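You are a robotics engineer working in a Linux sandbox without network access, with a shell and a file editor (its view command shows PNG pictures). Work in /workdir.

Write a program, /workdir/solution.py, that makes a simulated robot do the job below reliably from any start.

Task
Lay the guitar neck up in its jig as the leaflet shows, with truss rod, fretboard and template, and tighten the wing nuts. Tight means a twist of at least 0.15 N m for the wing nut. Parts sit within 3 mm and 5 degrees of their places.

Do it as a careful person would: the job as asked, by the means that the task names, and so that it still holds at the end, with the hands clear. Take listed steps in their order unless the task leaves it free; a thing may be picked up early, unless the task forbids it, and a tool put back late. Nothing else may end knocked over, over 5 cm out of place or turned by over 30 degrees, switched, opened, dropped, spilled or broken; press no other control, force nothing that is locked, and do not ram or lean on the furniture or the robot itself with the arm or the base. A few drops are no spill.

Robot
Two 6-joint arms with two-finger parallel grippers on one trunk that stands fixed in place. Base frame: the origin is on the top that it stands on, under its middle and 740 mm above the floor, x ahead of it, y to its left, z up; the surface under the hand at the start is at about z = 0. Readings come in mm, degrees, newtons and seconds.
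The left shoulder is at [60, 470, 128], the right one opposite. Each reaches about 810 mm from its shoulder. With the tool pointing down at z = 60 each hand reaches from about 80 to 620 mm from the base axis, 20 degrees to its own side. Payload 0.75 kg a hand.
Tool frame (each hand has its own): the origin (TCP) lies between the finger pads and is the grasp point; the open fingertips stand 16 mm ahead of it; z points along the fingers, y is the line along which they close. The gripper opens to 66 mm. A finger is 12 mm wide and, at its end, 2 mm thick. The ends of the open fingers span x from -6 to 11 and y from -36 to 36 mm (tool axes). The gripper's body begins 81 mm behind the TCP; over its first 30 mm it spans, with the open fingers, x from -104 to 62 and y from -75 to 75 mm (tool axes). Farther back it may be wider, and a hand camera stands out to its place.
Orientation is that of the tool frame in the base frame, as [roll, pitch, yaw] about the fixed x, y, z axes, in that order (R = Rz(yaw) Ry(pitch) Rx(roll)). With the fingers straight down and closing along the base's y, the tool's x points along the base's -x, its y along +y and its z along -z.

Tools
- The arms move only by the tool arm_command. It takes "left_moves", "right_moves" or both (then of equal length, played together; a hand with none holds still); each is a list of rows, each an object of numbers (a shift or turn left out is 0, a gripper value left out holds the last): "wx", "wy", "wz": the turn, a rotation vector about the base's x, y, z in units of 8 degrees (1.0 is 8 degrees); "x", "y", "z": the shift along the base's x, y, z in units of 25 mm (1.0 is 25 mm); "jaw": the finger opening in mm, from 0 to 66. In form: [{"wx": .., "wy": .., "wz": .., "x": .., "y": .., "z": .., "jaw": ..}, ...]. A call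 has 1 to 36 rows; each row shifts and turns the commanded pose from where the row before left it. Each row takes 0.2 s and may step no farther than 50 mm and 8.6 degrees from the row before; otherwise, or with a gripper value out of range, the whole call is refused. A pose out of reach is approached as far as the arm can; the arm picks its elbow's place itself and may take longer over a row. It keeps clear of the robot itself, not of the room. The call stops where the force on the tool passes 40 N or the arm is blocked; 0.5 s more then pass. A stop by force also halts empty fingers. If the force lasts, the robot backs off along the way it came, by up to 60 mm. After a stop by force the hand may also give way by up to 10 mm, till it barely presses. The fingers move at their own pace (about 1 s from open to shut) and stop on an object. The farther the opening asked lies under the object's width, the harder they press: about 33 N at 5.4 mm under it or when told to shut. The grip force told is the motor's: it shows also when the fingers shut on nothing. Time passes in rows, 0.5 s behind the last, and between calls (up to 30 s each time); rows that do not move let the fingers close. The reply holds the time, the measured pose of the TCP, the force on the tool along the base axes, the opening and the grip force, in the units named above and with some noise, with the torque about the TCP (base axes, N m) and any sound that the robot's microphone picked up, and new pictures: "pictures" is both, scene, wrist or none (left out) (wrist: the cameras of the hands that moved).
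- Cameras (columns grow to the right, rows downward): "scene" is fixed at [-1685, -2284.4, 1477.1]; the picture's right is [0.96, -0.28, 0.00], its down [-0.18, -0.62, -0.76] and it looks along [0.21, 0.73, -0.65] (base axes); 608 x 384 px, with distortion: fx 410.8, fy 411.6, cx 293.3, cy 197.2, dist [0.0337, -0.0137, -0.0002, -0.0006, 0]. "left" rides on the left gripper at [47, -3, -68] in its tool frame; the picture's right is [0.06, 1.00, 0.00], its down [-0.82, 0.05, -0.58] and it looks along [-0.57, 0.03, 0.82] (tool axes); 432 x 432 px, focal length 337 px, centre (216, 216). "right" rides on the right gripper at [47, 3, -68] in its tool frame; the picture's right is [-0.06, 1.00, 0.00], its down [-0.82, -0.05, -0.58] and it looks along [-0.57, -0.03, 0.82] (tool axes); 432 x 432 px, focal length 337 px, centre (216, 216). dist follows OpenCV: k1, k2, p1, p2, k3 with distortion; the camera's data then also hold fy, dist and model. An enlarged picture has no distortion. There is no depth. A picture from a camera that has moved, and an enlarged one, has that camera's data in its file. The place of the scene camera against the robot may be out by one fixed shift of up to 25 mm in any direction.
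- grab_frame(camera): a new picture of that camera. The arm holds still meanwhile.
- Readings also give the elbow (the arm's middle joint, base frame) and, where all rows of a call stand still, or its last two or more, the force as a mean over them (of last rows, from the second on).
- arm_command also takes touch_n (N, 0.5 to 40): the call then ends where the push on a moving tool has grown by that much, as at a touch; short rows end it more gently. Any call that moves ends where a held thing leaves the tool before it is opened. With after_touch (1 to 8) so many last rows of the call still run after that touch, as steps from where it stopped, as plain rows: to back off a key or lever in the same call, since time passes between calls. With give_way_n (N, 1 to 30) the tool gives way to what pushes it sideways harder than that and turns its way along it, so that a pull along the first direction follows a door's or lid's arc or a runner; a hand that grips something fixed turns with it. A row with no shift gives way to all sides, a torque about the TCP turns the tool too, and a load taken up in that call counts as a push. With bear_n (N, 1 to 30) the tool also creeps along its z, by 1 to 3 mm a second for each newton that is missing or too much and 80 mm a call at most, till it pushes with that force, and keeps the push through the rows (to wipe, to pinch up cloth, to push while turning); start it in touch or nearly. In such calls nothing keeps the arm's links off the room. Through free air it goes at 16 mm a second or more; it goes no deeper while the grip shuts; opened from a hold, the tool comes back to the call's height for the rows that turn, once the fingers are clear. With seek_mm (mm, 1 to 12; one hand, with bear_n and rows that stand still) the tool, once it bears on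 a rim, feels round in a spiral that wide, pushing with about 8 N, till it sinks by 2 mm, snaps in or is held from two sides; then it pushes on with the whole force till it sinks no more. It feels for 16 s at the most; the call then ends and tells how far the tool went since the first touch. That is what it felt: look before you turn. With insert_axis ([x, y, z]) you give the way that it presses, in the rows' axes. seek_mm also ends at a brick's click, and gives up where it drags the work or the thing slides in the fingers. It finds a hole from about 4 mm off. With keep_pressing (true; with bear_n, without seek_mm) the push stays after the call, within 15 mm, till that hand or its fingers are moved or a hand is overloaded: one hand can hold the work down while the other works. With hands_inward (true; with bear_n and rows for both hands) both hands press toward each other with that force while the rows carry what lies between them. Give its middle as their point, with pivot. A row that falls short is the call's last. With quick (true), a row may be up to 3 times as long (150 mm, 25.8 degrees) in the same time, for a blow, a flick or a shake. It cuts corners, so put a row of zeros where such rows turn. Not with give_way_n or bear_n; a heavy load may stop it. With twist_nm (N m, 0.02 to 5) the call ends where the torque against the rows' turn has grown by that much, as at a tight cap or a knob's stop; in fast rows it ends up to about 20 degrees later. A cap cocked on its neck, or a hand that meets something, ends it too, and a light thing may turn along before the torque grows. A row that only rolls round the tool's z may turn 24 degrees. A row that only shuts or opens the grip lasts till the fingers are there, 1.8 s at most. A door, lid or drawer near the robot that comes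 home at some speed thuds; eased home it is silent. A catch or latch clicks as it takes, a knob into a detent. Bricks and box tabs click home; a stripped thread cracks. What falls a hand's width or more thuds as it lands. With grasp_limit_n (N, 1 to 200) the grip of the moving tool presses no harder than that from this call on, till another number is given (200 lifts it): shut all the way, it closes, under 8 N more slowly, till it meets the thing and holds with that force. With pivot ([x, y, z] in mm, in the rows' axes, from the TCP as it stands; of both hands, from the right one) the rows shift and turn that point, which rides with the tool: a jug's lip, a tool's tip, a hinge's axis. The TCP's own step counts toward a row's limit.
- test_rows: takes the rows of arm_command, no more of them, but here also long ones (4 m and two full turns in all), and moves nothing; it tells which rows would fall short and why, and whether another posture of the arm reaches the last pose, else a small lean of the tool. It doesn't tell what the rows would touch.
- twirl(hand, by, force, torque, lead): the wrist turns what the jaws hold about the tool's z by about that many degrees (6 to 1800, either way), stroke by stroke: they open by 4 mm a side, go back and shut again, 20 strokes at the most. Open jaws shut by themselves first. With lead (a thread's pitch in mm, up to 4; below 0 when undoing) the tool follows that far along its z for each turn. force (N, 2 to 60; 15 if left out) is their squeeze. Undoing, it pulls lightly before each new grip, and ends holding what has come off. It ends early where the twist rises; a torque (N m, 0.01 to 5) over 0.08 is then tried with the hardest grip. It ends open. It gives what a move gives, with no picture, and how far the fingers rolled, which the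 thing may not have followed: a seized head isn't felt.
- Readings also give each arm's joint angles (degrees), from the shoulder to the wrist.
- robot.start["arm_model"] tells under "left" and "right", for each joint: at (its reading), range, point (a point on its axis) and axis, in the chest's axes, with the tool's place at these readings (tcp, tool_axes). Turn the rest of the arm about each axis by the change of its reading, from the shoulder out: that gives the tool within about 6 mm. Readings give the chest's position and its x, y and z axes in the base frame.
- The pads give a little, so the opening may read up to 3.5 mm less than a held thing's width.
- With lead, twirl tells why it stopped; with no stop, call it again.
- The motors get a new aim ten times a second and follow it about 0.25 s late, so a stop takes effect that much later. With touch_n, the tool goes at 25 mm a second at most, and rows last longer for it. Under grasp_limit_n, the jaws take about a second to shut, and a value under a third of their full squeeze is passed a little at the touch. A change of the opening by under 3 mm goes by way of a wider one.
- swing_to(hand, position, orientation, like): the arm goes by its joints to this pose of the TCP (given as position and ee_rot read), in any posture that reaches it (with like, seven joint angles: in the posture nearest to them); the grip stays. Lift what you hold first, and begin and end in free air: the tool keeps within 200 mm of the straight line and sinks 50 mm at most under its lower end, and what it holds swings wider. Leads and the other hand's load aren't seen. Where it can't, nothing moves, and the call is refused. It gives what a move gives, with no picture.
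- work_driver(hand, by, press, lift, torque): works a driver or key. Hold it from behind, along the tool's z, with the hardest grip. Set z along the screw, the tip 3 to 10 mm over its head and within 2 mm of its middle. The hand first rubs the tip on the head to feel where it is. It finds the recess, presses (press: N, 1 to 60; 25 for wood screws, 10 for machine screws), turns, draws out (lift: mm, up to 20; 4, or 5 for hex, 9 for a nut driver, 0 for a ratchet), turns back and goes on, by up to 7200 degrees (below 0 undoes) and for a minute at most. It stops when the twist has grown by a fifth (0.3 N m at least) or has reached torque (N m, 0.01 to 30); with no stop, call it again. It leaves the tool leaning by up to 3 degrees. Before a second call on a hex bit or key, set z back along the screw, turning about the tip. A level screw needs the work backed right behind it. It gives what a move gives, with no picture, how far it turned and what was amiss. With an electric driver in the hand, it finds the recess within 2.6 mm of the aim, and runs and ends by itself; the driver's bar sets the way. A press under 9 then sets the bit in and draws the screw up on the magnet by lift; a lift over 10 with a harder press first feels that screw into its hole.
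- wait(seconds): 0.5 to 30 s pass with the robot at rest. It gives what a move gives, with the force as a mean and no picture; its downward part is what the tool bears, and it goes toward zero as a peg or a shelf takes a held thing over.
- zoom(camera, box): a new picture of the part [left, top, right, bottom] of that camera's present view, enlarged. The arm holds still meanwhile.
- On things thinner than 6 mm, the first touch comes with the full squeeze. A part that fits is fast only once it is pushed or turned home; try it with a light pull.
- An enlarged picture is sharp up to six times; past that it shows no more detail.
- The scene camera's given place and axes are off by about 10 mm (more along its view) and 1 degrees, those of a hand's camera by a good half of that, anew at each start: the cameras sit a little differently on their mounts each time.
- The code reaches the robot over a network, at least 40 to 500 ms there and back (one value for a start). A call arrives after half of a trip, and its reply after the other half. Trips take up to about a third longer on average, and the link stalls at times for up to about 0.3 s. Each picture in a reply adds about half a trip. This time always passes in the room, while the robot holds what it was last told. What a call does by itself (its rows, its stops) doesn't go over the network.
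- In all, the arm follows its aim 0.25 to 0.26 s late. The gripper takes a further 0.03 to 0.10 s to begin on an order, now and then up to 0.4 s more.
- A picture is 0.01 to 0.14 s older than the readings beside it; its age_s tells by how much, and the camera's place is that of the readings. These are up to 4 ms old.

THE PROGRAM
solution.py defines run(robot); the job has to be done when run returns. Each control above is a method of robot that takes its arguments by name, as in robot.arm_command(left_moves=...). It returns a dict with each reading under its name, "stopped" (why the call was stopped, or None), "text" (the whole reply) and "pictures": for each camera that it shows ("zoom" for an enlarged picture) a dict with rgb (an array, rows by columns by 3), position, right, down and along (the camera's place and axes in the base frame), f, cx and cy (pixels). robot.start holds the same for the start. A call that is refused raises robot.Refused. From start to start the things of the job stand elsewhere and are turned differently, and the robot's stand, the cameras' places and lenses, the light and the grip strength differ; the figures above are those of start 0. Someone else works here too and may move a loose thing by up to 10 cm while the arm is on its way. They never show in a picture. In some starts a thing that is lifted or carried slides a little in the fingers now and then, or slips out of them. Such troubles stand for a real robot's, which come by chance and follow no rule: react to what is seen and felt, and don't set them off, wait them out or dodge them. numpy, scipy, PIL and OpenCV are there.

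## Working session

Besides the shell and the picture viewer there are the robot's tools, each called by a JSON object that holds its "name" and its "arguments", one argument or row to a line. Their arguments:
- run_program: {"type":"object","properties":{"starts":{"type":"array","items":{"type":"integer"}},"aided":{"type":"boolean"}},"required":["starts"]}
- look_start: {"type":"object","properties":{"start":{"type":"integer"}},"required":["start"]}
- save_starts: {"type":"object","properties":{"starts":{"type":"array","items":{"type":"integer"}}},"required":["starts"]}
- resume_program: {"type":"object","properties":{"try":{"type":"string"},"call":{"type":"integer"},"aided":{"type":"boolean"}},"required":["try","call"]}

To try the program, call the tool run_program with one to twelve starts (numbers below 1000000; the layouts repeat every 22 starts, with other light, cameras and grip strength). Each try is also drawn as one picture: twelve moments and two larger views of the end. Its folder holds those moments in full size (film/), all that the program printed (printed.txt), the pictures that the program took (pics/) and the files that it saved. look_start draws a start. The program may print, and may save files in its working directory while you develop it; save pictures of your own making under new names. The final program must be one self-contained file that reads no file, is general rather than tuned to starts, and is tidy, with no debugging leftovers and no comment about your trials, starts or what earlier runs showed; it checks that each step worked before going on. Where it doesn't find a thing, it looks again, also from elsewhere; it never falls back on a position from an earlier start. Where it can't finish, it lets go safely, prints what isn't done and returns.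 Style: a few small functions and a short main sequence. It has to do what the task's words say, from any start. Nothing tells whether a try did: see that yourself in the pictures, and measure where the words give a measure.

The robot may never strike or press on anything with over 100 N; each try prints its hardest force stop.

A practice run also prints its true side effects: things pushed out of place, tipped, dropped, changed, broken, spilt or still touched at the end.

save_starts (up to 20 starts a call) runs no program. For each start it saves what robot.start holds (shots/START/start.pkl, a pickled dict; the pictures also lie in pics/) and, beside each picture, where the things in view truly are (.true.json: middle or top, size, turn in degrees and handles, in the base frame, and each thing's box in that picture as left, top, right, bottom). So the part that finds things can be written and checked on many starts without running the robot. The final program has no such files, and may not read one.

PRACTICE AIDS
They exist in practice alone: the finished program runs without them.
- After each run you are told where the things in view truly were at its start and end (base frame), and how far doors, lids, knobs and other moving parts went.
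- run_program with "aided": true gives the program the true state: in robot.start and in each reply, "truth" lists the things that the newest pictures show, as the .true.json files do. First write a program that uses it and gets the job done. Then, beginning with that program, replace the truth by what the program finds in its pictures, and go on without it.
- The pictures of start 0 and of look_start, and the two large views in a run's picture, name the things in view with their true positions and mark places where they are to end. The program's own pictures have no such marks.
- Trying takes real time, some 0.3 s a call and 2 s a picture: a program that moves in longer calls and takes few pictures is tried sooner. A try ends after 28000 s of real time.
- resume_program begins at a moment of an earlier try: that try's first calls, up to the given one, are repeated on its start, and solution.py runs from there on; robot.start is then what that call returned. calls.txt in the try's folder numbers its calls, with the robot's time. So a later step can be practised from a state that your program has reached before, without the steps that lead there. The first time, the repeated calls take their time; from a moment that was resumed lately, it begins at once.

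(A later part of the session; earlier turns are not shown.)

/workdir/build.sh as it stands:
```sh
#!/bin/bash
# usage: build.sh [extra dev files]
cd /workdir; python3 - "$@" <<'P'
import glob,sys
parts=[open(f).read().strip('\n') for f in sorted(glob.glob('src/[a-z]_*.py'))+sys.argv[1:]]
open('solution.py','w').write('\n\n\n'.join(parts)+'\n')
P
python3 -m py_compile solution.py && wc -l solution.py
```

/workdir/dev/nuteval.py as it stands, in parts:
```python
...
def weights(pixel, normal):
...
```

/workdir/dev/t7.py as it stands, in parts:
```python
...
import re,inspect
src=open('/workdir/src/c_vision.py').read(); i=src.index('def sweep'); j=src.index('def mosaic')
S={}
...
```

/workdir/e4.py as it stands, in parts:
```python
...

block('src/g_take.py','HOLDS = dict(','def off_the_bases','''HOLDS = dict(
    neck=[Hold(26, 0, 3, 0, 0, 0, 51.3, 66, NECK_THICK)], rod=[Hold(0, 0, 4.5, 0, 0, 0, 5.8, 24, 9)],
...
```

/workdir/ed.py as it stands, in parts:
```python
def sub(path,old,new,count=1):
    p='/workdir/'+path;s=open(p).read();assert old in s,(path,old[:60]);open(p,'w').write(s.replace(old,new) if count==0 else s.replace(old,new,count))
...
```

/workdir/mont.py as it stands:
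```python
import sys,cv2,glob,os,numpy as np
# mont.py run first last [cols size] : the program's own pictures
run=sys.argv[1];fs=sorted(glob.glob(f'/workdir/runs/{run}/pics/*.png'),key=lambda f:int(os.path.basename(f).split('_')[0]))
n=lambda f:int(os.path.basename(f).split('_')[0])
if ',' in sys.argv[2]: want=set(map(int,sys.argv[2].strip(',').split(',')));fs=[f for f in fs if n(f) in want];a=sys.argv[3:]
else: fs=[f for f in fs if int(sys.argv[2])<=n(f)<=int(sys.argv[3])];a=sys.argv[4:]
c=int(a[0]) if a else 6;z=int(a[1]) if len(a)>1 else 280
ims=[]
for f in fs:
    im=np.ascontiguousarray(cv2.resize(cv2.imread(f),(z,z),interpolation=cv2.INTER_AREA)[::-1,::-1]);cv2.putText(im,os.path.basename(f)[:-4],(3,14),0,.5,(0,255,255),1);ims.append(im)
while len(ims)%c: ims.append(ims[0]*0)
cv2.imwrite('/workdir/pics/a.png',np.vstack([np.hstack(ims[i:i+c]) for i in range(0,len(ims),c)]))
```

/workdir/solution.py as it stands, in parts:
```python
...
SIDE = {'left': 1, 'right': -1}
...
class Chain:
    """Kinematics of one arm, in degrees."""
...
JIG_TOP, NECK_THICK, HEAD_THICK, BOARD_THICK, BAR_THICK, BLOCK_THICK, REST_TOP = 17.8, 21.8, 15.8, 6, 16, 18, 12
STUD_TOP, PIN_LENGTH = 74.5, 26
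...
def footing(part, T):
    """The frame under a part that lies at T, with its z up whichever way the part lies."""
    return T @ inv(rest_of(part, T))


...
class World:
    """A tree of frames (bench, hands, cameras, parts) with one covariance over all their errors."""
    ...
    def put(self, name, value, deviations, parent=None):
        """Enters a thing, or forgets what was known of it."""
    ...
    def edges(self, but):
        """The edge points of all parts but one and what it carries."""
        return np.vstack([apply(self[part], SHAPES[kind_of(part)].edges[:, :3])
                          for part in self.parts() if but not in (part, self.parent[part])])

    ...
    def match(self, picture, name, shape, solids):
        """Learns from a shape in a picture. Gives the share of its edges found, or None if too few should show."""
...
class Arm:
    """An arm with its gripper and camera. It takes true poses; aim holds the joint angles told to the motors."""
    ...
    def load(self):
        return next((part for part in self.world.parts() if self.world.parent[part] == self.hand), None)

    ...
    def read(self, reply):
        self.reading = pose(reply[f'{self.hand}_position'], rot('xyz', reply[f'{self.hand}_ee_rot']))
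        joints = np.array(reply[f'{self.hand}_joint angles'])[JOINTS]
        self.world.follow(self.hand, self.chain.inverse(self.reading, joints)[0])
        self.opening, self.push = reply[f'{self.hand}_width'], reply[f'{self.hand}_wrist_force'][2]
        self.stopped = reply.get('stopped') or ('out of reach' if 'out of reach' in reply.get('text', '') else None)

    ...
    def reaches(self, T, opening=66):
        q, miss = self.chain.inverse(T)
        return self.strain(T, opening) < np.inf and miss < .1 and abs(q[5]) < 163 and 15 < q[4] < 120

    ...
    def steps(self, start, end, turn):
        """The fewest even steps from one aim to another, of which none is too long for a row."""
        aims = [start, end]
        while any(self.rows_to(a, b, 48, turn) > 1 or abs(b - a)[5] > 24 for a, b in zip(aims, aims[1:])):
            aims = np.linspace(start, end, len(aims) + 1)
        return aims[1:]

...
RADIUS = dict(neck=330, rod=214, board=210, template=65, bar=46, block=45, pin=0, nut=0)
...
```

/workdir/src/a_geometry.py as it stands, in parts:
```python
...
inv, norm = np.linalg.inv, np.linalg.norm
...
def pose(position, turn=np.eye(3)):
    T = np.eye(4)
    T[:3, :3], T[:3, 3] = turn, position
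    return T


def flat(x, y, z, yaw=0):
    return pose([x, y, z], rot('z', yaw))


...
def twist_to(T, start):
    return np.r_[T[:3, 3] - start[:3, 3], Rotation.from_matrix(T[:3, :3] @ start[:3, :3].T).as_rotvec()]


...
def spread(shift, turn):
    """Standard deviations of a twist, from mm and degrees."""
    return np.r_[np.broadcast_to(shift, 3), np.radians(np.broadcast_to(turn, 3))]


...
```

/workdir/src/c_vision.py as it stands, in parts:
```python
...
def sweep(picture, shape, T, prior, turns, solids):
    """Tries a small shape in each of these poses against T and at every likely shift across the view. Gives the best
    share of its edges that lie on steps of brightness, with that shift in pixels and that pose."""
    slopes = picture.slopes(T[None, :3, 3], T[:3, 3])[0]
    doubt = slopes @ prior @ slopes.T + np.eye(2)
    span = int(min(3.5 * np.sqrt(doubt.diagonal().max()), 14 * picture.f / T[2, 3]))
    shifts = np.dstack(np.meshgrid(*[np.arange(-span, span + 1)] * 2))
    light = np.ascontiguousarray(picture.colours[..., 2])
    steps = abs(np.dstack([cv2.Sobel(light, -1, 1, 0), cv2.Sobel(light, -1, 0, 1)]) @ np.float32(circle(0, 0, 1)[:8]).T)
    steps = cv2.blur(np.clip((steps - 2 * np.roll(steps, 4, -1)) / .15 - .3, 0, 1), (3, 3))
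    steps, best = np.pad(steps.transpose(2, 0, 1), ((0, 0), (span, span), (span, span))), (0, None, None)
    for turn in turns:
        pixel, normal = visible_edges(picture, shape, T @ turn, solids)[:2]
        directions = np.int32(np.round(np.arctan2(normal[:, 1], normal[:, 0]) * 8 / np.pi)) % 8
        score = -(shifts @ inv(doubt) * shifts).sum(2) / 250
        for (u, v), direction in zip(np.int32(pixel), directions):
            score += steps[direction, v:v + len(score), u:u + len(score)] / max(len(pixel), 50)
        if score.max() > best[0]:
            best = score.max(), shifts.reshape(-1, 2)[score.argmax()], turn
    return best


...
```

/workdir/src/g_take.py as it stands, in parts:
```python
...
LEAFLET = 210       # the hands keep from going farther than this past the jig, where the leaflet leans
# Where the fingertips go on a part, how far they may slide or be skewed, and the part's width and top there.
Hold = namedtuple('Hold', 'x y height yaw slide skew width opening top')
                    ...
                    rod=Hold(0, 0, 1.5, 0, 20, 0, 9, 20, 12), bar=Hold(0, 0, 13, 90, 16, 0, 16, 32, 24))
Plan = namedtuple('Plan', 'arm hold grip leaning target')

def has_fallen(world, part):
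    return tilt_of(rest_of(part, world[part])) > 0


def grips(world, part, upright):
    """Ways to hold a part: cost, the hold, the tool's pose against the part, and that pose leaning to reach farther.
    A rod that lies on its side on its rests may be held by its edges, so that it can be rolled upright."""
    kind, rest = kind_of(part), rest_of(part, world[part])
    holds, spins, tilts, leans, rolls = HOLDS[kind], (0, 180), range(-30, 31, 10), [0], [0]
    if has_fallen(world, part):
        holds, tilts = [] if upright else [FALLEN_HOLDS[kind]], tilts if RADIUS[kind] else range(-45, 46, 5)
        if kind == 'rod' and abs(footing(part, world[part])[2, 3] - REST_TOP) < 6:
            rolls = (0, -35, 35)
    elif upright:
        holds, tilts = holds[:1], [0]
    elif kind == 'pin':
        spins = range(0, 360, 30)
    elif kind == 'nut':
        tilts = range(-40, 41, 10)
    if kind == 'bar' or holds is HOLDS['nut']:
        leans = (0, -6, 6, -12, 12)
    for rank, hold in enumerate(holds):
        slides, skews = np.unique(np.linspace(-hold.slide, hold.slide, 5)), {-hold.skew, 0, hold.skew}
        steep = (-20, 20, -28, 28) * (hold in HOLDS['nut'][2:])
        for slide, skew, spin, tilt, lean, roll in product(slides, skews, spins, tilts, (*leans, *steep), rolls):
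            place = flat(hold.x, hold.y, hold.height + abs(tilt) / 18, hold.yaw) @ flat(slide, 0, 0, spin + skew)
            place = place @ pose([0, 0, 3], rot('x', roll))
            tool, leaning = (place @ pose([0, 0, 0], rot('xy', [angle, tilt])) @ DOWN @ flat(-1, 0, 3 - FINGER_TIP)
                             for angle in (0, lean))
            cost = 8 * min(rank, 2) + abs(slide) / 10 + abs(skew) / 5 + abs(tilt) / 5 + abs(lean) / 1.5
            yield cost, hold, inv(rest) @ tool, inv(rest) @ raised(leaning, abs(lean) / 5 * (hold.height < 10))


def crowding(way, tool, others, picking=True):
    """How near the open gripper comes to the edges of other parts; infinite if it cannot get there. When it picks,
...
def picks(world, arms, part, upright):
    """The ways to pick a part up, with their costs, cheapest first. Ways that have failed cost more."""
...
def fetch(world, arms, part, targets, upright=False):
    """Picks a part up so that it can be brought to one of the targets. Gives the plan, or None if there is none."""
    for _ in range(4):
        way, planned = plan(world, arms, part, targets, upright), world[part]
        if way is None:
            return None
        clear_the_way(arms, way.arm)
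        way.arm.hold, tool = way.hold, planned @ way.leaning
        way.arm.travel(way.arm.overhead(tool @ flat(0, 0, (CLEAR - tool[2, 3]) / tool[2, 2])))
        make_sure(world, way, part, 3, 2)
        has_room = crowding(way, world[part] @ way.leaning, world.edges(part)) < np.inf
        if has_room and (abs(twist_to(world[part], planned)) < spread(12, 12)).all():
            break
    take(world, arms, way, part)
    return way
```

```bash
cd /workdir; cat ed.py; cat > e8.py <<'E'
from ed import *
sub('src/c_vision.py', '''    share of its edges that lie on steps of brightness, with that shift in pixels and that pose."""''',
 '''    share of its edges that lie on steps of brightness, with that shift in pixels and that pose. Edges of all
    directions count alike, so that the straight rim of another thing makes no match."""''')
sub('src/c_vision.py', '''        score = -(shifts @ inv(doubt) * shifts).sum(2) / 250
        for (u, v), direction in zip(np.int32(pixel), directions):
            score += steps[direction, v:v + len(score), u:u + len(score)] / max(len(pixel), 50)
''', '''        weights = 1 / ((abs(normal @ normal.T) > .92).sum(1) + 3)
        weights *= min(1, len(pixel) / 50) / (weights.sum() + 1e-9)
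        score = -(shifts @ inv(doubt) * shifts).sum(2) / 250
        for (u, v), direction, weight in zip(np.int32(pixel), directions, weights):
            score += steps[direction, v:v + len(score), u:u + len(score)] * weight
''')
s = open('src/g_take.py').read()
a, b = s.index('# Where the fingertips go'), s.index('Plan = namedtuple')
s = s[:a] + '''# Where the fingertips go on a part, how far they may slide or be skewed, the part's width and top there, and how far
# the hand may tilt about the line along which it closes, or lean toward a finger.
Hold = namedtuple('Hold', 'x y height yaw slide skew width opening top tilt lean', defaults=(30, 0))
HOLDS = dict(
    neck=[Hold(26, 0, 3, 0, 0, 0, 51.3, 66, NECK_THICK)], rod=[Hold(0, 0, 4.5, 0, 0, 0, 5.8, 24, 9)],
    board=[Hold(0, 0, .8, 0, 0, 0, 49.5, 66, BOARD_THICK)], template=[Hold(0, 1.5, .8, 4, 0, 0, 54, 66, BOARD_THICK)],
    bar=[Hold(0, 0, 4, 90, 16, 0, 24, 42, BAR_THICK, 30, 12)], pin=[Hold(0, 0, 17, 0, 0, 0, 6, 24, PIN_LENGTH)],
    nut=[Hold(0, 0, 0, 0, 0, 20, 14.2, 28, 18, 40, 12), Hold(0, 0, 10, 90, 0, 5, 34, 44, 18),
         Hold(13, 0, 10, 0, 0, 0, 3.5, 15, 18, 40, 28), Hold(-13, 0, 10, 0, 0, 0, 3.5, 15, 18, 40, 28)])
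FALLEN_HOLDS = dict(nut=Hold(0, -2.5, 0, 90, 0, 0, 33, 46, 16, 45), pin=Hold(0, -2.5, 0, 90, 0, 0, 6, 24, 6, 45),
                    rod=Hold(0, 0, 1.5, 0, 20, 0, 9, 20, 12), bar=Hold(0, 0, 13, 90, 16, 0, 16, 32, 24, 30, 12))
LEANS = (0, -6, 6, -12, 12, -20, 20, -28, 28)
''' + s[b:]
a, b = s.index("    holds, spins, tilts, leans, rolls = HOLDS"), s.index("            place = flat(hold.x")
s = s[:a] + '''    holds, spins, step, rolls = HOLDS[kind], (0, 180), 10, [0]
    if has_fallen(world, part):
        holds, step = [] if upright else [FALLEN_HOLDS[kind]], step if RADIUS[kind] else 5
        if kind == 'rod' and abs(footing(part, world[part])[2, 3] - REST_TOP) < 6:
            rolls = (0, -35, 35)
    elif upright:
        holds = [holds[0]._replace(tilt=0, lean=0)]
    elif kind == 'pin':
        spins = range(0, 360, 30)
    for rank, hold in enumerate(holds):
        slides, skews = np.unique(np.linspace(-hold.slide, hold.slide, 5)), {-hold.skew, 0, hold.skew}
        tilts, leans = range(-hold.tilt, hold.tilt + 1, step), [lean for lean in LEANS if abs(lean) <= hold.lean]
        for slide, skew, spin, tilt, lean, roll in product(slides, skews, spins, tilts, leans, rolls):
''' + s[b:]
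open('src/g_take.py', 'w').write(s)
sub('src/g_take.py', '''        has_room = crowding(way, world[part] @ way.leaning, world.edges(part)) < np.inf
        if has_room and (abs(twist_to(world[part], planned)) < spread(12, 12)).all():
            break
''', '''        change = (abs(twist_to(world[part], planned)) / spread(1, 2)).max()
        if change < 1.5 or change < 8 and crowding(way, world[part] @ way.leaning, world.edges(part)) < np.inf:
            break
''')
E
cp solution.py /tmp/sol_038.py; python3 e8.py && ./build.sh && diff /tmp/sol_038.py solution.py | head -120; grep -n "def spread" -A4 src/a_geometry.py
```

```text
def sub(path,old,new,count=1):
    p='/workdir/'+path;s=open(p).read();assert old in s,(path,old[:60]);open(p,'w').write(s.replace(old,new) if count==0 else s.replace(old,new,count))
def block(path,start,end,new):
    p='/workdir/'+path;s=open(p).read();i=s.index(start);j=len(s) if end is None else s.index(end,i+1);open(p,'w').write(s[:i]+new+s[j:])
1993 solution.py
609c609,610
<     share of its edges that lie on steps of brightness, with that shift in pixels and that pose."""
---
>     share of its edges that lie on steps of brightness, with that shift in pixels and that pose. Edges of all
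>     directions count alike, so that the straight rim of another thing makes no match."""
620a622,623
>         weights = 1 / ((abs(normal @ normal.T) > .92).sum(1) + 3)
>         weights *= min(1, len(pixel) / 50) / (weights.sum() + 1e-9)
622,623c625,626
<         for (u, v), direction in zip(np.int32(pixel), directions):
<             score += steps[direction, v:v + len(score), u:u + len(score)] / max(len(pixel), 50)
---
>         for (u, v), direction, weight in zip(np.int32(pixel), directions, weights):
>             score += steps[direction, v:v + len(score), u:u + len(score)] * weight
1360,1361c1363,1365
< # Where the fingertips go on a part, how far they may slide or be skewed, and the part's width and top there.
< Hold = namedtuple('Hold', 'x y height yaw slide skew width opening top')
---
> # Where the fingertips go on a part, how far they may slide or be skewed, the part's width and top there, and how far
> # the hand may tilt about the line along which it closes, or lean toward a finger.
> Hold = namedtuple('Hold', 'x y height yaw slide skew width opening top tilt lean', defaults=(30, 0))
1365,1369c1369,1374
<     bar=[Hold(0, 0, 4, 90, 16, 0, 24, 42, BAR_THICK)], pin=[Hold(0, 0, 17, 0, 0, 0, 6, 24, PIN_LENGTH)],
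<     nut=[Hold(0, 0, 0, 0, 0, 20, 14.2, 28, 18), Hold(0, 0, 10, 90, 0, 5, 34, 44, 18),
<          Hold(13, 0, 10, 0, 0, 0, 3.5, 15, 18), Hold(-13, 0, 10, 0, 0, 0, 3.5, 15, 18)])
< FALLEN_HOLDS = dict(nut=Hold(0, -2.5, 0, 90, 0, 0, 33, 46, 16), pin=Hold(0, -2.5, 0, 90, 0, 0, 6, 24, 6),
<                     rod=Hold(0, 0, 1.5, 0, 20, 0, 9, 20, 12), bar=Hold(0, 0, 13, 90, 16, 0, 16, 32, 24))
---
>     bar=[Hold(0, 0, 4, 90, 16, 0, 24, 42, BAR_THICK, 30, 12)], pin=[Hold(0, 0, 17, 0, 0, 0, 6, 24, PIN_LENGTH)],
>     nut=[Hold(0, 0, 0, 0, 0, 20, 14.2, 28, 18, 40, 12), Hold(0, 0, 10, 90, 0, 5, 34, 44, 18),
>          Hold(13, 0, 10, 0, 0, 0, 3.5, 15, 18, 40, 28), Hold(-13, 0, 10, 0, 0, 0, 3.5, 15, 18, 40, 28)])
> FALLEN_HOLDS = dict(nut=Hold(0, -2.5, 0, 90, 0, 0, 33, 46, 16, 45), pin=Hold(0, -2.5, 0, 90, 0, 0, 6, 24, 6, 45),
>                     rod=Hold(0, 0, 1.5, 0, 20, 0, 9, 20, 12), bar=Hold(0, 0, 13, 90, 16, 0, 16, 32, 24, 30, 12))
> LEANS = (0, -6, 6, -12, 12, -20, 20, -28, 28)
1381c1386
<     holds, spins, tilts, leans, rolls = HOLDS[kind], (0, 180), range(-30, 31, 10), [0], [0]
---
>     holds, spins, step, rolls = HOLDS[kind], (0, 180), 10, [0]
1383c1388
<         holds, tilts = [] if upright else [FALLEN_HOLDS[kind]], tilts if RADIUS[kind] else range(-45, 46, 5)
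---
>         holds, step = [] if upright else [FALLEN_HOLDS[kind]], step if RADIUS[kind] else 5
1387c1392
<         holds, tilts = holds[:1], [0]
---
>         holds = [holds[0]._replace(tilt=0, lean=0)]
1390,1393d1394
<     elif kind == 'nut':
<         tilts = range(-40, 41, 10)
<     if kind == 'bar' or holds is HOLDS['nut']:
<         leans = (0, -6, 6, -12, 12)
1396,1397c1397,1398
<         steep = (-20, 20, -28, 28) * (hold in HOLDS['nut'][2:])
<         for slide, skew, spin, tilt, lean, roll in product(slides, skews, spins, tilts, (*leans, *steep), rolls):
---
>         tilts, leans = range(-hold.tilt, hold.tilt + 1, step), [lean for lean in LEANS if abs(lean) <= hold.lean]
>         for slide, skew, spin, tilt, lean, roll in product(slides, skews, spins, tilts, leans, rolls):
1549,1550c1550,1551
<         has_room = crowding(way, world[part] @ way.leaning, world.edges(part)) < np.inf
<         if has_room and (abs(twist_to(world[part], planned)) < spread(12, 12)).all():
---
>         change = (abs(twist_to(world[part], planned)) / spread(1, 2)).max()
>         if change < 1.5 or change < 8 and crowding(way, world[part] @ way.leaning, world.edges(part)) < np.inf:
86:def spread(shift, turn):
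87-    """Standard deviations of a twist, from mm and degrees."""
88-    return np.r_[np.broadcast_to(shift, 3), np.radians(np.broadcast_to(turn, 3))]
89-
90-
```

```bash
cd /workdir; python3 - <<'E'
from ed import *
sub('src/g_take.py', "/ spread(1, 2)).max()", "/ spread(1, 1)).max()")
sub('src/g_take.py', "change < 1.5 or change < 8 and", "change < 1.5 or change < 12 and")
E
./build.sh; export OMP_NUM_THREADS=1; cat > dev/cover.py <<'E'
import runpy,pickle,sys,numpy as np,collections
S=runpy.run_path(sys.argv[1]);G=S['run'].__globals__;globals().update({k:v for k,v in G.items() if not k.startswith('__')})
class R: start=pickle.load(open('/workdir/shots/0/start.pkl','rb'))
chains={h:Chain(R.start,h) for h in SIDE};w=World(chains,{h:chains[h].home for h in SIDE});arm=Arm(R,w,'left')
w.put('jig',flat(368,165,0,-90),spread(1,1))
for r in (110,114,118,124):
    c=collections.Counter()
    for ang in (-95,-45,10,60):
        for yaw in range(0,180,15):
            w.put('nut 0',flat(60+r*np.cos(np.radians(ang)),470+r*np.sin(np.radians(ang)),0,yaw),spread(1,1))
            way=next((way for cost,way in picks(w,[arm],'nut 0',False) if cost<np.inf and arm.reaches(w['nut 0']@way.leaning,way.hold.opening)),None)
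            c[way and way.hold.width]+=1
    print(r,dict(c),flush=True)
E
(timeout 500 python3 dev/cover.py /tmp/sol_038.py > /tmp/c1 &  timeout 500 python3 dev/cover.py solution.py > /tmp/c2; wait); cat /tmp/c1; echo; cat /tmp/c2
```

```text
1993 solution.py
110 {None: 14, 3.5: 34}
114 {34: 12, 3.5: 36}
118 {34: 14, 3.5: 34}
124 {34: 18, 14.2: 30}

110 {None: 14, 3.5: 34}
114 {34: 6, 3.5: 42}
118 {34: 10, 3.5: 38}
124 {34: 18, 14.2: 30}
```

```bash
cd /workdir; export OMP_NUM_THREADS=1; (timeout 550 python3 dev/fake.py 0 2>&1 | tail -5) & (timeout 550 python3 dev/fake.py 1 2>&1 | tail -5); wait; awk 'length>120' solution.py | wc -l
```

```text
0
```

{"name": "run_program", "arguments": {
  "starts": [113,108,116,117,118,119,120,121,122,123,124,125]
}}

```text
start 113: the program ran to its end; ended at 1346 s after 823 calls; force stops 0; side effects: none; picture: runs/039_start113/film.png
truly, at the start (base frame, mm): routed neck blank middle [174.0, -31.0, 13.0], turned -95.0 degrees; truss rod middle [474.0, 230.0, 17.0], turned -93.0 degrees; drilled fretboard middle [537.0, 226.0, 15.0], turned -93.0 degrees; peghead template middle [554.0, -281.0, 15.0], turned -76.0 degrees; clamp bar middle [510.0, -55.0, 8.0], turned -93.0 degrees; clamp bar middle [514.0, -125.0, 8.0], turned 78.0 degrees; fretboard rest middle [512.0, 227.0, 6.0], turned -93.0 degrees; pin block middle [320.0, -359.0, 9.0], turned -87.0 degrees; leaflet middle [692.0, 72.0, 133.0], turned -90.0 degrees
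truly, at the end (base frame, mm): routed neck blank middle [368.0, 62.0, 31.0], turned -90.0 degrees; drilled fretboard middle [368.0, 154.0, 43.0], turned -90.0 degrees; peghead template middle [367.0, -168.0, 37.0], turned -90.0 degrees; clamp bar middle [367.0, 270.0, 54.0], turned -90.0 degrees; clamp bar middle [367.0, 69.0, 54.0], turned 90.0 degrees; wing nut middle [322.0, 70.0, 71.0], turned 94.0 degrees; wing nut middle [322.0, 270.0, 71.0], turned -89.0 degrees; pin block middle [321.0, -359.0, 9.0], turned -87.0 degrees; upper cross brace middle [368.0, 605.0, 8.0], turned 0.0 degrees; fretboard rest middle [512.0, 227.0, 6.0], turned -93.0 degrees; template rest middle [555.0, -280.0, 6.0], turned -76.0 degrees; string pack middle [318.0, -710.0, 9.0], turned -93.0 degrees

start 108: the program ran to its end; ended at 986 s after 628 calls; force stops 0; side effects: none; picture: runs/039_start108/film.png
truly, at the start (base frame, mm): routed neck blank middle [182.0, -113.0, 13.0], turned -92.0 degrees; truss rod middle [418.0, 87.0, 17.0], turned -90.0 degrees; locating pin middle [348.0, -470.0, 22.0], turned 95.0 degrees; drilled fretboard middle [481.0, 87.0, 15.0], turned -90.0 degrees; peghead template middle [481.0, -426.0, 15.0], turned -74.0 degrees; clamp bar middle [476.0, -187.0, 8.0], turned -89.0 degrees; clamp bar middle [465.0, -262.0, 8.0], turned -82.0 degrees; pin block middle [326.0, -472.0, 9.0], turned -85.0 degrees; fretboard rest middle [456.0, 87.0, 6.0], turned -90.0 degrees; leaflet middle [646.0, -95.0, 133.0], turned -90.0 degrees
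truly, at the end (base frame, mm): routed neck blank middle [318.0, -88.0, 31.0], turned -90.0 degrees; drilled fretboard middle [317.0, 5.0, 43.0], turned -90.0 degrees; peghead template middle [317.0, -318.0, 37.0], turned -90.0 degrees; clamp bar middle [317.0, 119.0, 54.0], turned -90.0 degrees; wing nut middle [45.0, 128.0, 9.0], turned -3.0 degrees; wing nut middle [79.0, 335.0, 9.0], turned -106.0 degrees; wing nut middle [364.0, 120.0, 73.0], turned 64.0 degrees; wing nut middle [311.0, 386.0, 9.0], turned 81.0 degrees; upper cross brace middle [318.0, 455.0, 8.0], turned 0.0 degrees; pin block middle [330.0, -471.0, 9.0], turned -85.0 degrees; lower cross brace middle [318.0, 505.0, 8.0], turned 0.0 degrees; straight brace middle [468.0, 470.0, 8.0], turned -90.0 degrees; template rest middle [481.0, -425.0, 6.0], turned -74.0 degrees
Stopped: nut 1 is lost. Not done: wing nuts.

start 116: the program ran to its end; ended at 1292 s after 787 calls; force stops 0; side effects: none; picture: runs/039_start116/film.png
truly, at the start (base frame, mm): routed neck blank middle [182.0, -6.0, 13.0], turned -97.0 degrees; truss rod middle [455.0, 321.0, 17.0], turned -89.0 degrees; locating pin middle [333.0, -261.0, 22.0], turned 115.0 degrees; drilled fretboard middle [518.0, 322.0, 15.0], turned -89.0 degrees; peghead template middle [498.0, -146.0, 15.0], turned -114.0 degrees; clamp bar middle [505.0, 34.0, 8.0], turned -94.0 degrees; clamp bar middle [520.0, -16.0, 8.0], turned -84.0 degrees; pin block middle [353.0, -252.0, 9.0], turned -65.0 degrees; template rest middle [499.0, -145.0, 6.0], turned -114.0 degrees; fretboard rest middle [493.0, 322.0, 6.0], turned -89.0 degrees
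truly, at the end (base frame, mm): routed neck blank middle [368.0, 163.0, 31.0], turned -90.0 degrees; drilled fretboard middle [368.0, 257.0, 43.0], turned -90.0 degrees; peghead template middle [367.0, -68.0, 37.0], turned -90.0 degrees; clamp bar middle [367.0, 370.0, 54.0], turned -90.0 degrees; clamp bar middle [367.0, 169.0, 54.0], turned -90.0 degrees; wing nut middle [322.0, 170.0, 71.0], turned -13.0 degrees; wing nut middle [414.0, 170.0, 71.0], turned -91.0 degrees; wing nut middle [322.0, 370.0, 71.0], turned 89.0 degrees; pin block middle [353.0, -251.0, 9.0], turned -65.0 degrees; string pack middle [318.0, -610.0, 9.0], turned -93.0 degrees; fretboard rest middle [493.0, 322.0, 6.0], turned -89.0 degrees; upper cross brace middle [368.0, 705.0, 8.0], turned 0.0 degrees; template rest middle [499.0, -145.0, 6.0], turned -114.0 degrees; leaflet middle [507.0, -720.0, 133.0], turned -90.0 degrees; lower cross brace middle [368.0, 755.0, 8.0], turned 0.0 degrees

start 117: the program ran to its end; ended at 1040 s after 812 calls; force stops 0; side effects: none; picture: runs/039_start117/film.png
truly, at the start (base frame, mm): routed neck blank middle [215.0, 145.0, 13.0], turned -93.0 degrees; truss rod middle [468.0, 236.0, 17.0], turned -88.0 degrees; drilled fretboard middle [531.0, 238.0, 15.0], turned -88.0 degrees; peghead template middle [560.0, -280.0, 15.0], turned -69.0 degrees; clamp bar middle [517.0, -70.0, 8.0], turned -87.0 degrees; clamp bar middle [510.0, -116.0, 8.0], turned -89.0 degrees; pin block middle [233.0, -302.0, 9.0], turned -115.0 degrees; fretboard rest middle [506.0, 237.0, 6.0], turned -88.0 degrees; leaflet middle [691.0, 51.0, 133.0], turned -91.0 degrees
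truly, at the end (base frame, mm): routed neck blank middle [368.0, 63.0, 31.0], turned -90.0 degrees; locating pin middle [355.0, -20.0, 43.0], turned -69.0 degrees; drilled fretboard middle [369.0, 156.0, 43.0], turned -90.0 degrees; peghead template middle [368.0, -168.0, 37.0], turned -90.0 degrees; clamp bar middle [368.0, 270.0, 54.0], turned 90.0 degrees; clamp bar middle [368.0, 71.0, 54.0], turned -91.0 degrees; wing nut middle [414.0, 270.0, 74.0], turned -92.0 degrees; pin block middle [234.0, -301.0, 9.0], turned -115.0 degrees; upper cross brace middle [368.0, 605.0, 8.0], turned 0.0 degrees; lower cross brace middle [368.0, 655.0, 8.0], turned 0.0 degrees; fretboard rest middle [506.0, 237.0, 6.0], turned -88.0 degrees; string pack middle [318.0, -710.0, 9.0], turned -93.0 degrees; template rest middle [561.0, -279.0, 6.0], turned -69.0 degrees; straight brace middle [518.0, 620.0, 8.0], turned -90.0 degrees
Stopped: nut 1 slips from the fingers. Not done: wing nuts.

start 118: the program ran to its end; ended at 1234 s after 753 calls; force stops 0; side effects: none; picture: runs/039_start118/film.png
truly, at the start (base frame, mm): routed neck blank middle [171.0, -18.0, 13.0], turned 94.0 degrees; truss rod middle [461.0, 125.0, 17.0], turned -88.0 degrees; drilled fretboard middle [524.0, 127.0, 15.0], turned -88.0 degrees; peghead template middle [568.0, -349.0, 15.0], turned -106.0 degrees; clamp bar middle [508.0, -162.0, 8.0], turned -93.0 degrees; clamp bar middle [513.0, -215.0, 8.0], turned -90.0 degrees; fretboard rest middle [499.0, 126.0, 6.0], turned -88.0 degrees; pin block middle [334.0, -463.0, 9.0], turned -80.0 degrees; template rest middle [569.0, -348.0, 6.0], turned -106.0 degrees; leaflet middle [697.0, -8.0, 133.0], turned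 -91.0 degrees
truly, at the end (base frame, mm): routed neck blank middle [368.0, -38.0, 31.0], turned -90.0 degrees; drilled fretboard middle [368.0, 55.0, 43.0], turned -90.0 degrees; peghead template middle [367.0, -268.0, 37.0], turned -90.0 degrees; clamp bar middle [367.0, 169.0, 54.0], turned 90.0 degrees; clamp bar middle [368.0, -31.0, 54.0], turned -90.0 degrees; wing nut middle [414.0, -30.0, 71.0], turned -178.0 degrees; wing nut middle [322.0, -30.0, 71.0], turned 117.0 degrees; pin block middle [339.0, -462.0, 9.0], turned -81.0 degrees; upper cross brace middle [368.0, 505.0, 8.0], turned 0.0 degrees; lower cross brace middle [368.0, 555.0, 8.0], turned 0.0 degrees; straight brace middle [518.0, 520.0, 8.0], turned -90.0 degrees; template rest middle [569.0, -348.0, 6.0], turned -106.0 degrees; fretboard rest middle [499.0, 126.0, 6.0], turned -88.0 degrees

start 119: the program ran to its end; ended at 1500 s after 766 calls; force stops 0; side effects: none; picture: runs/039_start119/film.png
truly, at the start (base frame, mm): routed neck blank middle [151.0, -5.0, 13.0], turned 96.0 degrees; truss rod middle [474.0, 150.0, 17.0], turned -93.0 degrees; drilled fretboard middle [536.0, 146.0, 15.0], turned -93.0 degrees; peghead template middle [555.0, -386.0, 15.0], turned -115.0 degrees; clamp bar middle [507.0, -117.0, 8.0], turned -92.0 degrees; clamp bar middle [507.0, -194.0, 8.0], turned -84.0 degrees; fretboard rest middle [511.0, 147.0, 6.0], turned -93.0 degrees; pin block middle [340.0, -484.0, 9.0], turned -63.0 degrees; leaflet middle [692.0, -30.0, 133.0], turned -90.0 degrees; template rest middle [556.0, -385.0, 6.0], turned -115.0 degrees
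truly, at the end (base frame, mm): routed neck blank middle [368.0, -37.0, 31.0], turned -90.0 degrees; drilled fretboard middle [368.0, 55.0, 43.0], turned -90.0 degrees; peghead template middle [366.0, -267.0, 37.0], turned -90.0 degrees; clamp bar middle [367.0, 169.0, 54.0], turned 90.0 degrees; clamp bar middle [368.0, -29.0, 54.0], turned -90.0 degrees; wing nut middle [414.0, -30.0, 71.0], turned 167.0 degrees; wing nut middle [322.0, 170.0, 71.0], turned 156.0 degrees; wing nut middle [322.0, -30.0, 71.0], turned -55.0 degrees; pin block middle [342.0, -483.0, 9.0], turned -62.0 degrees; upper cross brace middle [368.0, 505.0, 8.0], turned 0.0 degrees; template rest middle [556.0, -385.0, 6.0], turned -115.0 degrees; fretboard rest middle [511.0, 147.0, 6.0], turned -93.0 degrees

start 120: the program ran to its end; ended at 1527 s after 838 calls; force stops 0; side effects: none; picture: runs/039_start120/film.png
truly, at the start (base frame, mm): routed neck blank middle [235.0, -42.0, 13.0], turned -91.0 degrees; truss rod middle [465.0, 125.0, 17.0], turned -86.0 degrees; drilled fretboard middle [528.0, 130.0, 15.0], turned -86.0 degrees; peghead template middle [492.0, -364.0, 15.0], turned -89.0 degrees; clamp bar middle [495.0, -182.0, 8.0], turned -130.0 degrees; clamp bar middle [611.0, -349.0, 8.0], turned 174.0 degrees; fretboard rest middle [503.0, 128.0, 6.0], turned -86.0 degrees; pin block middle [298.0, -468.0, 9.0], turned -73.0 degrees; leaflet middle [692.0, -30.0, 133.0], turned -90.0 degrees
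truly, at the end (base frame, mm): routed neck blank middle [368.0, -37.0, 31.0], turned -90.0 degrees; drilled fretboard middle [369.0, 55.0, 43.0], turned -90.0 degrees; peghead template middle [367.0, -267.0, 37.0], turned -90.0 degrees; clamp bar middle [368.0, 170.0, 54.0], turned -91.0 degrees; clamp bar middle [369.0, -31.0, 54.0], turned -90.0 degrees; wing nut middle [322.0, 170.0, 71.0], turned -90.0 degrees; wing nut middle [322.0, -30.0, 71.0], turned -137.0 degrees; pin block middle [302.0, -467.0, 9.0], turned -73.0 degrees; upper cross brace middle [368.0, 505.0, 8.0], turned 0.0 degrees; lower cross brace middle [368.0, 555.0, 8.0], turned 0.0 degrees; template rest middle [493.0, -363.0, 6.0], turned -89.0 degrees; straight brace middle [518.0, 520.0, 8.0], turned -90.0 degrees; fretboard rest middle [503.0, 128.0, 6.0], turned -86.0 degrees

start 121: the program ran to its end; ended at 1241 s after 752 calls; force stops 0; side effects: none; picture: runs/039_start121/film.png
truly, at the start (base frame, mm): routed neck blank middle [231.0, -6.0, 13.0], turned -90.0 degrees; truss rod middle [481.0, 157.0, 17.0], turned -90.0 degrees; drilled fretboard middle [544.0, 157.0, 15.0], turned -90.0 degrees; peghead template middle [556.0, -362.0, 15.0], turned -112.0 degrees; clamp bar middle [515.0, -162.0, 8.0], turned -82.0 degrees; clamp bar middle [506.0, -230.0, 8.0], turned -87.0 degrees; fretboard rest middle [519.0, 157.0, 6.0], turned -90.0 degrees; pin block middle [384.0, -456.0, 9.0], turned -74.0 degrees; leaflet middle [692.0, -30.0, 133.0], turned -90.0 degrees
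truly, at the end (base frame, mm): routed neck blank middle [368.0, -37.0, 31.0], turned -90.0 degrees; drilled fretboard middle [368.0, 56.0, 43.0], turned -90.0 degrees; peghead template middle [368.0, -267.0, 37.0], turned -90.0 degrees; clamp bar middle [368.0, 171.0, 54.0], turned 90.0 degrees; clamp bar middle [369.0, -31.0, 54.0], turned -90.0 degrees; wing nut middle [322.0, -30.0, 71.0], turned 134.0 degrees; wing nut middle [414.0, 170.0, 71.0], turned 91.0 degrees; pin block middle [387.0, -455.0, 9.0], turned -73.0 degrees; upper cross brace middle [368.0, 505.0, 8.0], turned 0.0 degrees; template rest middle [557.0, -361.0, 6.0], turned -112.0 degrees; fretboard rest middle [519.0, 157.0, 6.0], turned -90.0 degrees

start 122: the program ran to its end; ended at 1615 s after 846 calls; force stops 0; side effects: none; picture: runs/039_start122/film.png
truly, at the start (base frame, mm): routed neck blank middle [155.0, 74.0, 13.0], turned 81.0 degrees; truss rod middle [467.0, 125.0, 17.0], turned -85.0 degrees; locating pin middle [378.0, -461.0, 22.0], turned 84.0 degrees; drilled fretboard middle [530.0, 129.0, 15.0], turned -85.0 degrees; peghead template middle [502.0, -356.0, 15.0], turned -90.0 degrees; clamp bar middle [489.0, -189.0, 8.0], turned 18.0 degrees; clamp bar middle [658.0, -300.0, 8.0], turned 155.0 degrees; wing nut middle [429.0, 450.0, 9.0], turned -179.0 degrees; lower cross brace middle [368.0, 555.0, 8.0], turned 0.0 degrees; upper cross brace middle [368.0, 505.0, 8.0], turned 0.0 degrees; straight brace middle [518.0, 520.0, 8.0], turned -90.0 degrees; leaflet middle [691.0, 770.0, 133.0], turned -90.0 degrees; pin block middle [400.0, -463.0, 9.0], turned -96.0 degrees; template rest middle [503.0, -355.0, 6.0], turned -90.0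 degrees; ukulele end block middle [448.0, 1010.0, 29.0], turned -90.0 degrees; bridge plate middle [368.0, 1010.0, 12.0], turned -90.0 degrees
truly, at the end (base frame, mm): routed neck blank middle [368.0, -37.0, 31.0], turned -90.0 degrees; drilled fretboard middle [368.0, 56.0, 43.0], turned -90.0 degrees; peghead template middle [369.0, -267.0, 37.0], turned -90.0 degrees; clamp bar middle [368.0, 170.0, 54.0], turned -89.0 degrees; clamp bar middle [369.0, -31.0, 54.0], turned 90.0 degrees; wing nut middle [414.0, -30.0, 71.0], turned 9.0 degrees; wing nut middle [322.0, -30.0, 71.0], turned 108.0 degrees; wing nut middle [322.0, 170.0, 71.0], turned 158.0 degrees; pin block middle [399.0, -463.0, 9.0], turned -96.0 degrees; upper cross brace middle [368.0, 505.0, 8.0], turned 0.0 degrees; lower cross brace middle [368.0, 555.0, 8.0], turned 0.0 degrees; template rest middle [503.0, -355.0, 6.0], turned -90.0 degrees; straight brace middle [518.0, 520.0, 8.0], turned -90.0 degrees; fretboard rest middle [505.0, 127.0, 6.0], turned -85.0 degrees

start 123: the program ran to its end; ended at 1353 s after 823 calls; force stops 0; side effects: none; picture: runs/039_start123/film.png
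truly, at the start (base frame, mm): routed neck blank middle [178.0, 5.0, 13.0], turned -79.0 degrees; truss rod middle [474.0, 344.0, 17.0], turned -91.0 degrees; drilled fretboard middle [537.0, 343.0, 15.0], turned -91.0 degrees; peghead template middle [517.0, -189.0, 15.0], turned -101.0 degrees; clamp bar middle [509.0, 73.0, 8.0], turned -84.0 degrees; string pack middle [318.0, -610.0, 9.0], turned -93.0 degrees; leaflet middle [507.0, -720.0, 133.0], turned -90.0 degrees; pin block middle [361.0, -221.0, 9.0], turned -90.0 degrees; fretboard rest middle [512.0, 343.0, 6.0], turned -91.0 degrees; leaflet middle [694.0, 188.0, 133.0], turned -92.0 degrees
truly, at the end (base frame, mm): routed neck blank middle [369.0, 163.0, 31.0], turned -90.0 degrees; locating pin middle [354.0, 80.0, 43.0], turned 105.0 degrees; drilled fretboard middle [368.0, 255.0, 43.0], turned -90.0 degrees; peghead template middle [367.0, -67.0, 37.0], turned -90.0 degrees; clamp bar middle [367.0, 370.0, 54.0], turned -91.0 degrees; clamp bar middle [368.0, 170.0, 54.0], turned -89.0 degrees; wing nut middle [322.0, 170.0, 71.0], turned 123.0 degrees; pin block middle [359.0, -218.0, 9.0], turned -91.0 degrees; string pack middle [318.0, -610.0, 9.0], turned -93.0 degrees; fretboard rest middle [512.0, 343.0, 6.0], turned -91.0 degrees; upper cross brace middle [368.0, 705.0, 8.0], turned 0.0 degrees; template rest middle [518.0, -188.0, 6.0], turned -101.0 degrees; leaflet middle [507.0, -720.0, 133.0], turned -90.0 degrees; lower cross brace middle [368.0, 755.0, 8.0], turned 0.0 degrees

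start 124: the program ran to its end; ended at 425 s after 266 calls; force stops 0; side effects: none; picture: runs/039_start124/film.png
truly, at the start (base frame, mm): routed neck blank middle [182.0, 24.0, 13.0], turned 103.0 degrees; truss rod middle [458.0, 227.0, 17.0], turned -88.0 degrees; drilled fretboard middle [521.0, 229.0, 15.0], turned -88.0 degrees; peghead template middle [494.0, -303.0, 15.0], turned -94.0 degrees; clamp bar middle [514.0, -67.0, 8.0], turned -78.0 degrees; clamp bar middle [589.0, -221.0, 8.0], turned 168.0 degrees; fretboard rest middle [496.0, 228.0, 6.0], turned -88.0 degrees; pin block middle [323.0, -357.0, 9.0], turned -101.0 degrees; leaflet middle [692.0, 70.0, 133.0], turned -90.0 degrees
truly, at the end (base frame, mm): routed neck blank middle [375.0, 75.0, 55.0], turned -94.0 degrees; truss rod middle [458.0, 227.0, 17.0], turned -88.0 degrees; locating pin middle [302.0, -353.0, 22.0], turned 79.0 degrees; locating pin middle [345.0, -361.0, 22.0], turned 79.0 degrees; drilled fretboard middle [521.0, 229.0, 15.0], turned -88.0 degrees; peghead template middle [494.0, -303.0, 15.0], turned -94.0 degrees; clamp bar middle [514.0, -67.0, 8.0], turned -78.0 degrees; clamp bar middle [589.0, -221.0, 8.0], turned 168.0 degrees; pin block middle [323.0, -357.0, 9.0], turned -101.0 degrees; upper cross brace middle [368.0, 605.0, 8.0], turned 0.0 degrees; template rest middle [495.0, -302.0, 6.0], turned -94.0 degrees; lower cross brace middle [368.0, 655.0, 8.0], turned 0.0 degrees; fretboard rest middle [496.0, 228.0, 6.0], turned -88.0 degrees; straight brace middle [518.0, 620.0, 8.0], turned -90.0 degrees
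Stopped: neck is not where it was. Not done: neck, truss rod, pins, fretboard, template, clamp bars, wing nuts.

start 125: the program ran to its end; ended at 1296 s after 815 calls; force stops 0; side effects: none; picture: runs/039_start125/film.png
truly, at the start (base frame, mm): routed neck blank middle [219.0, -86.0, 13.0], turned -94.0 degrees; truss rod middle [467.0, 189.0, 17.0], turned -89.0 degrees; drilled fretboard middle [530.0, 190.0, 15.0], turned -89.0 degrees; peghead template middle [532.0, -321.0, 15.0], turned -82.0 degrees; clamp bar middle [526.0, -98.0, 8.0], turned -104.0 degrees; clamp bar middle [520.0, -160.0, 8.0], turned -91.0 degrees; fretboard rest middle [505.0, 189.0, 6.0], turned -89.0 degrees; template rest middle [533.0, -319.0, 6.0], turned -82.0 degrees; pin block middle [390.0, -431.0, 9.0], turned -79.0 degrees; leaflet middle [698.0, 43.0, 133.0], turned -90.0 degrees
truly, at the end (base frame, mm): routed neck blank middle [368.0, 13.0, 31.0], turned -90.0 degrees; drilled fretboard middle [368.0, 107.0, 43.0], turned -90.0 degrees; peghead template middle [367.0, -217.0, 37.0], turned -90.0 degrees; clamp bar middle [367.0, 219.0, 54.0], turned 90.0 degrees; clamp bar middle [367.0, 19.0, 54.0], turned -90.0 degrees; wing nut middle [414.0, 20.0, 71.0], turned 23.0 degrees; wing nut middle [322.0, 20.0, 71.0], turned -14.0 degrees; pin block middle [390.0, -431.0, 9.0], turned -79.0 degrees; upper cross brace middle [368.0, 555.0, 8.0], turned 0.0 degrees; lower cross brace middle [368.0, 605.0, 8.0], turned 0.0 degrees; template rest middle [533.0, -319.0, 6.0], turned -83.0 degrees; straight brace middle [518.0, 570.0, 8.0], turned -90.0 degrees; fretboard rest middle [505.0, 189.0, 6.0], turned -89.0 degrees; string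 pack middle [318.0, -760.0, 9.0], turned -93.0 degrees
```

View /workdir/runs/039_start124/film.png

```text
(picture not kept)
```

```bash
cd /workdir; for s in 117 124; do echo == $s; grep -v "arm_command$\|swing_to$\|grab_frame$\|zoom$\|test_rows$" runs/039_start$s/calls.txt | cut -c1-200; done; ls runs/039_start124/pics | grep png | sort -n | tr '\n' ' '; for s in runs/039_*; do echo $s $(grep -c "left the tool" $s/calls.txt); done
```

```text
== 117
== 124
000_left.png 000_right.png 000_scene.png 002_left.png 004_left.png 007_left.png 009_left.png 012_left.png 015_right.png 018_right.png 020_right.png 023_right.png 025_right.png 030_zoom.png 032_zoom.png 034_zoom.png 036_zoom.png 039_left.png 041_left.png 051_left.png 056_left.png 058_left.png 060_right.png 061_zoom.png 065_left.png 066_zoom.png 085_left.png 093_left.png 096_left.png 099_right.png 103_left.png 105_left.png 108_left.png 110_left.png 112_left.png 116_right.png 118_right.png 120_right.png 123_right.png 125_right.png 129_right.png 132_left.png 134_left.png 138_right.png 141_left.png 143_left.png 146_left.png 148_left.png 150_left.png 153_right.png 156_right.png 158_right.png 160_right.png 162_right.png 166_left.png 168_left.png 171_right.png 174_left.png 177_left.png 179_left.png 181_left.png 183_left.png 185_left.png 189_right.png 191_right.png 193_right.png 195_right.png 198_right.png 201_left.png 204_left.png 207_right.png 210_left.png 212_left.png 214_left.png 217_left.png 219_left.png 221_left.png 224_right.png 226_right.png 228_right.png 231_right.png 233_right.png 237_left.png 240_right.png 243_left.png 245_left.png 247_left.png 249_left.png 252_left.png 254_left.png 257_right.png 259_right.png 261_right.png 263_right.png 265_right.png 269_left.png 271_left.png 273_left.png 276_right.png 280_left.png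 282_left.png 284_left.png 286_left.png 288_left.png 291_right.png 293_right.png 296_right.png 298_right.png 300_right.png 303_left.png runs/039_start108 0
runs/039_start113 0
runs/039_start116 0
runs/039_start117 0
runs/039_start118 0
runs/039_start119 0
runs/039_start120 0
runs/039_start121 0
runs/039_start122 0
runs/039_start123 0
runs/039_start124 0
runs/039_start125 0
```

```bash
cd /workdir; python3 mont.py 039_start124 39 141 6 300; sed -n 36,100p runs/039_start124/calls.txt | awk '{printf "%s %s %s; ", $1,$2,$4}'; grep -rl "left the tool" runs/03[5-9]*/ --include=*.txt | head
```

```text
36 48.6 arm_command; 37 50.2 arm_command; 38 51.9 arm_command; 39 53.9 arm_command; 40 55.3 arm_command; 41 57.3 arm_command; 42 57.4 grab_frame; 43 63.5 arm_command; 44 69.3 arm_command; 45 69.4 grab_frame; 46 71.3 arm_command; 47 71.4 grab_frame; 48 73.5 swing_to; 49 73.5 grab_frame; 50 73.8 zoom; 51 75.6 arm_command; 52 77.2 arm_command; 53 77.3 grab_frame; 54 77.5 zoom; 55 79.4 arm_command; 56 81.0 arm_command; 57 82.6 arm_command; 58 84.2 arm_command; 59 85.8 arm_command; 60 87.4 arm_command; 61 89.1 arm_command; 62 90.7 arm_command; 63 92.3 arm_command; 64 93.9 arm_command; 65 95.6 arm_command; 66 97.4 arm_command; 67 98.4 arm_command; 68 100.0 arm_command; 69 100.1 grab_frame; 70 103.2 arm_command; 71 105.0 arm_command; 72 107.0 arm_command; 73 108.0 arm_command; 74 109.7 swing_to; 75 112.5 swing_to; 76 112.6 grab_frame; 77 114.3 swing_to; 78 114.4 grab_frame; 79 115.7 swing_to; 80 117.7 swing_to; 81 117.8 grab_frame; 82 123.7 swing_to; 83 126.0 swing_to; 84 126.1 grab_frame; 85 128.3 swing_to; 86 128.4 grab_frame; 87 131.7 swing_to; 88 131.8 grab_frame; 89 133.6 swing_to; 90 133.6 grab_frame; 91 136.3 swing_to; 92 136.4 grab_frame; 93 138.3 swing_to; 94 140.9 swing_to;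 95 140.9 grab_frame; 96 143.1 swing_to; 97 143.2 grab_frame; 98 146.5 swing_to; 99 146.6 grab_frame; 100 148.4 swing_to; runs/035_start86/printed.txt
runs/035_start88/printed.txt
runs/035_start89/printed.txt
runs/035_start92/printed.txt
```

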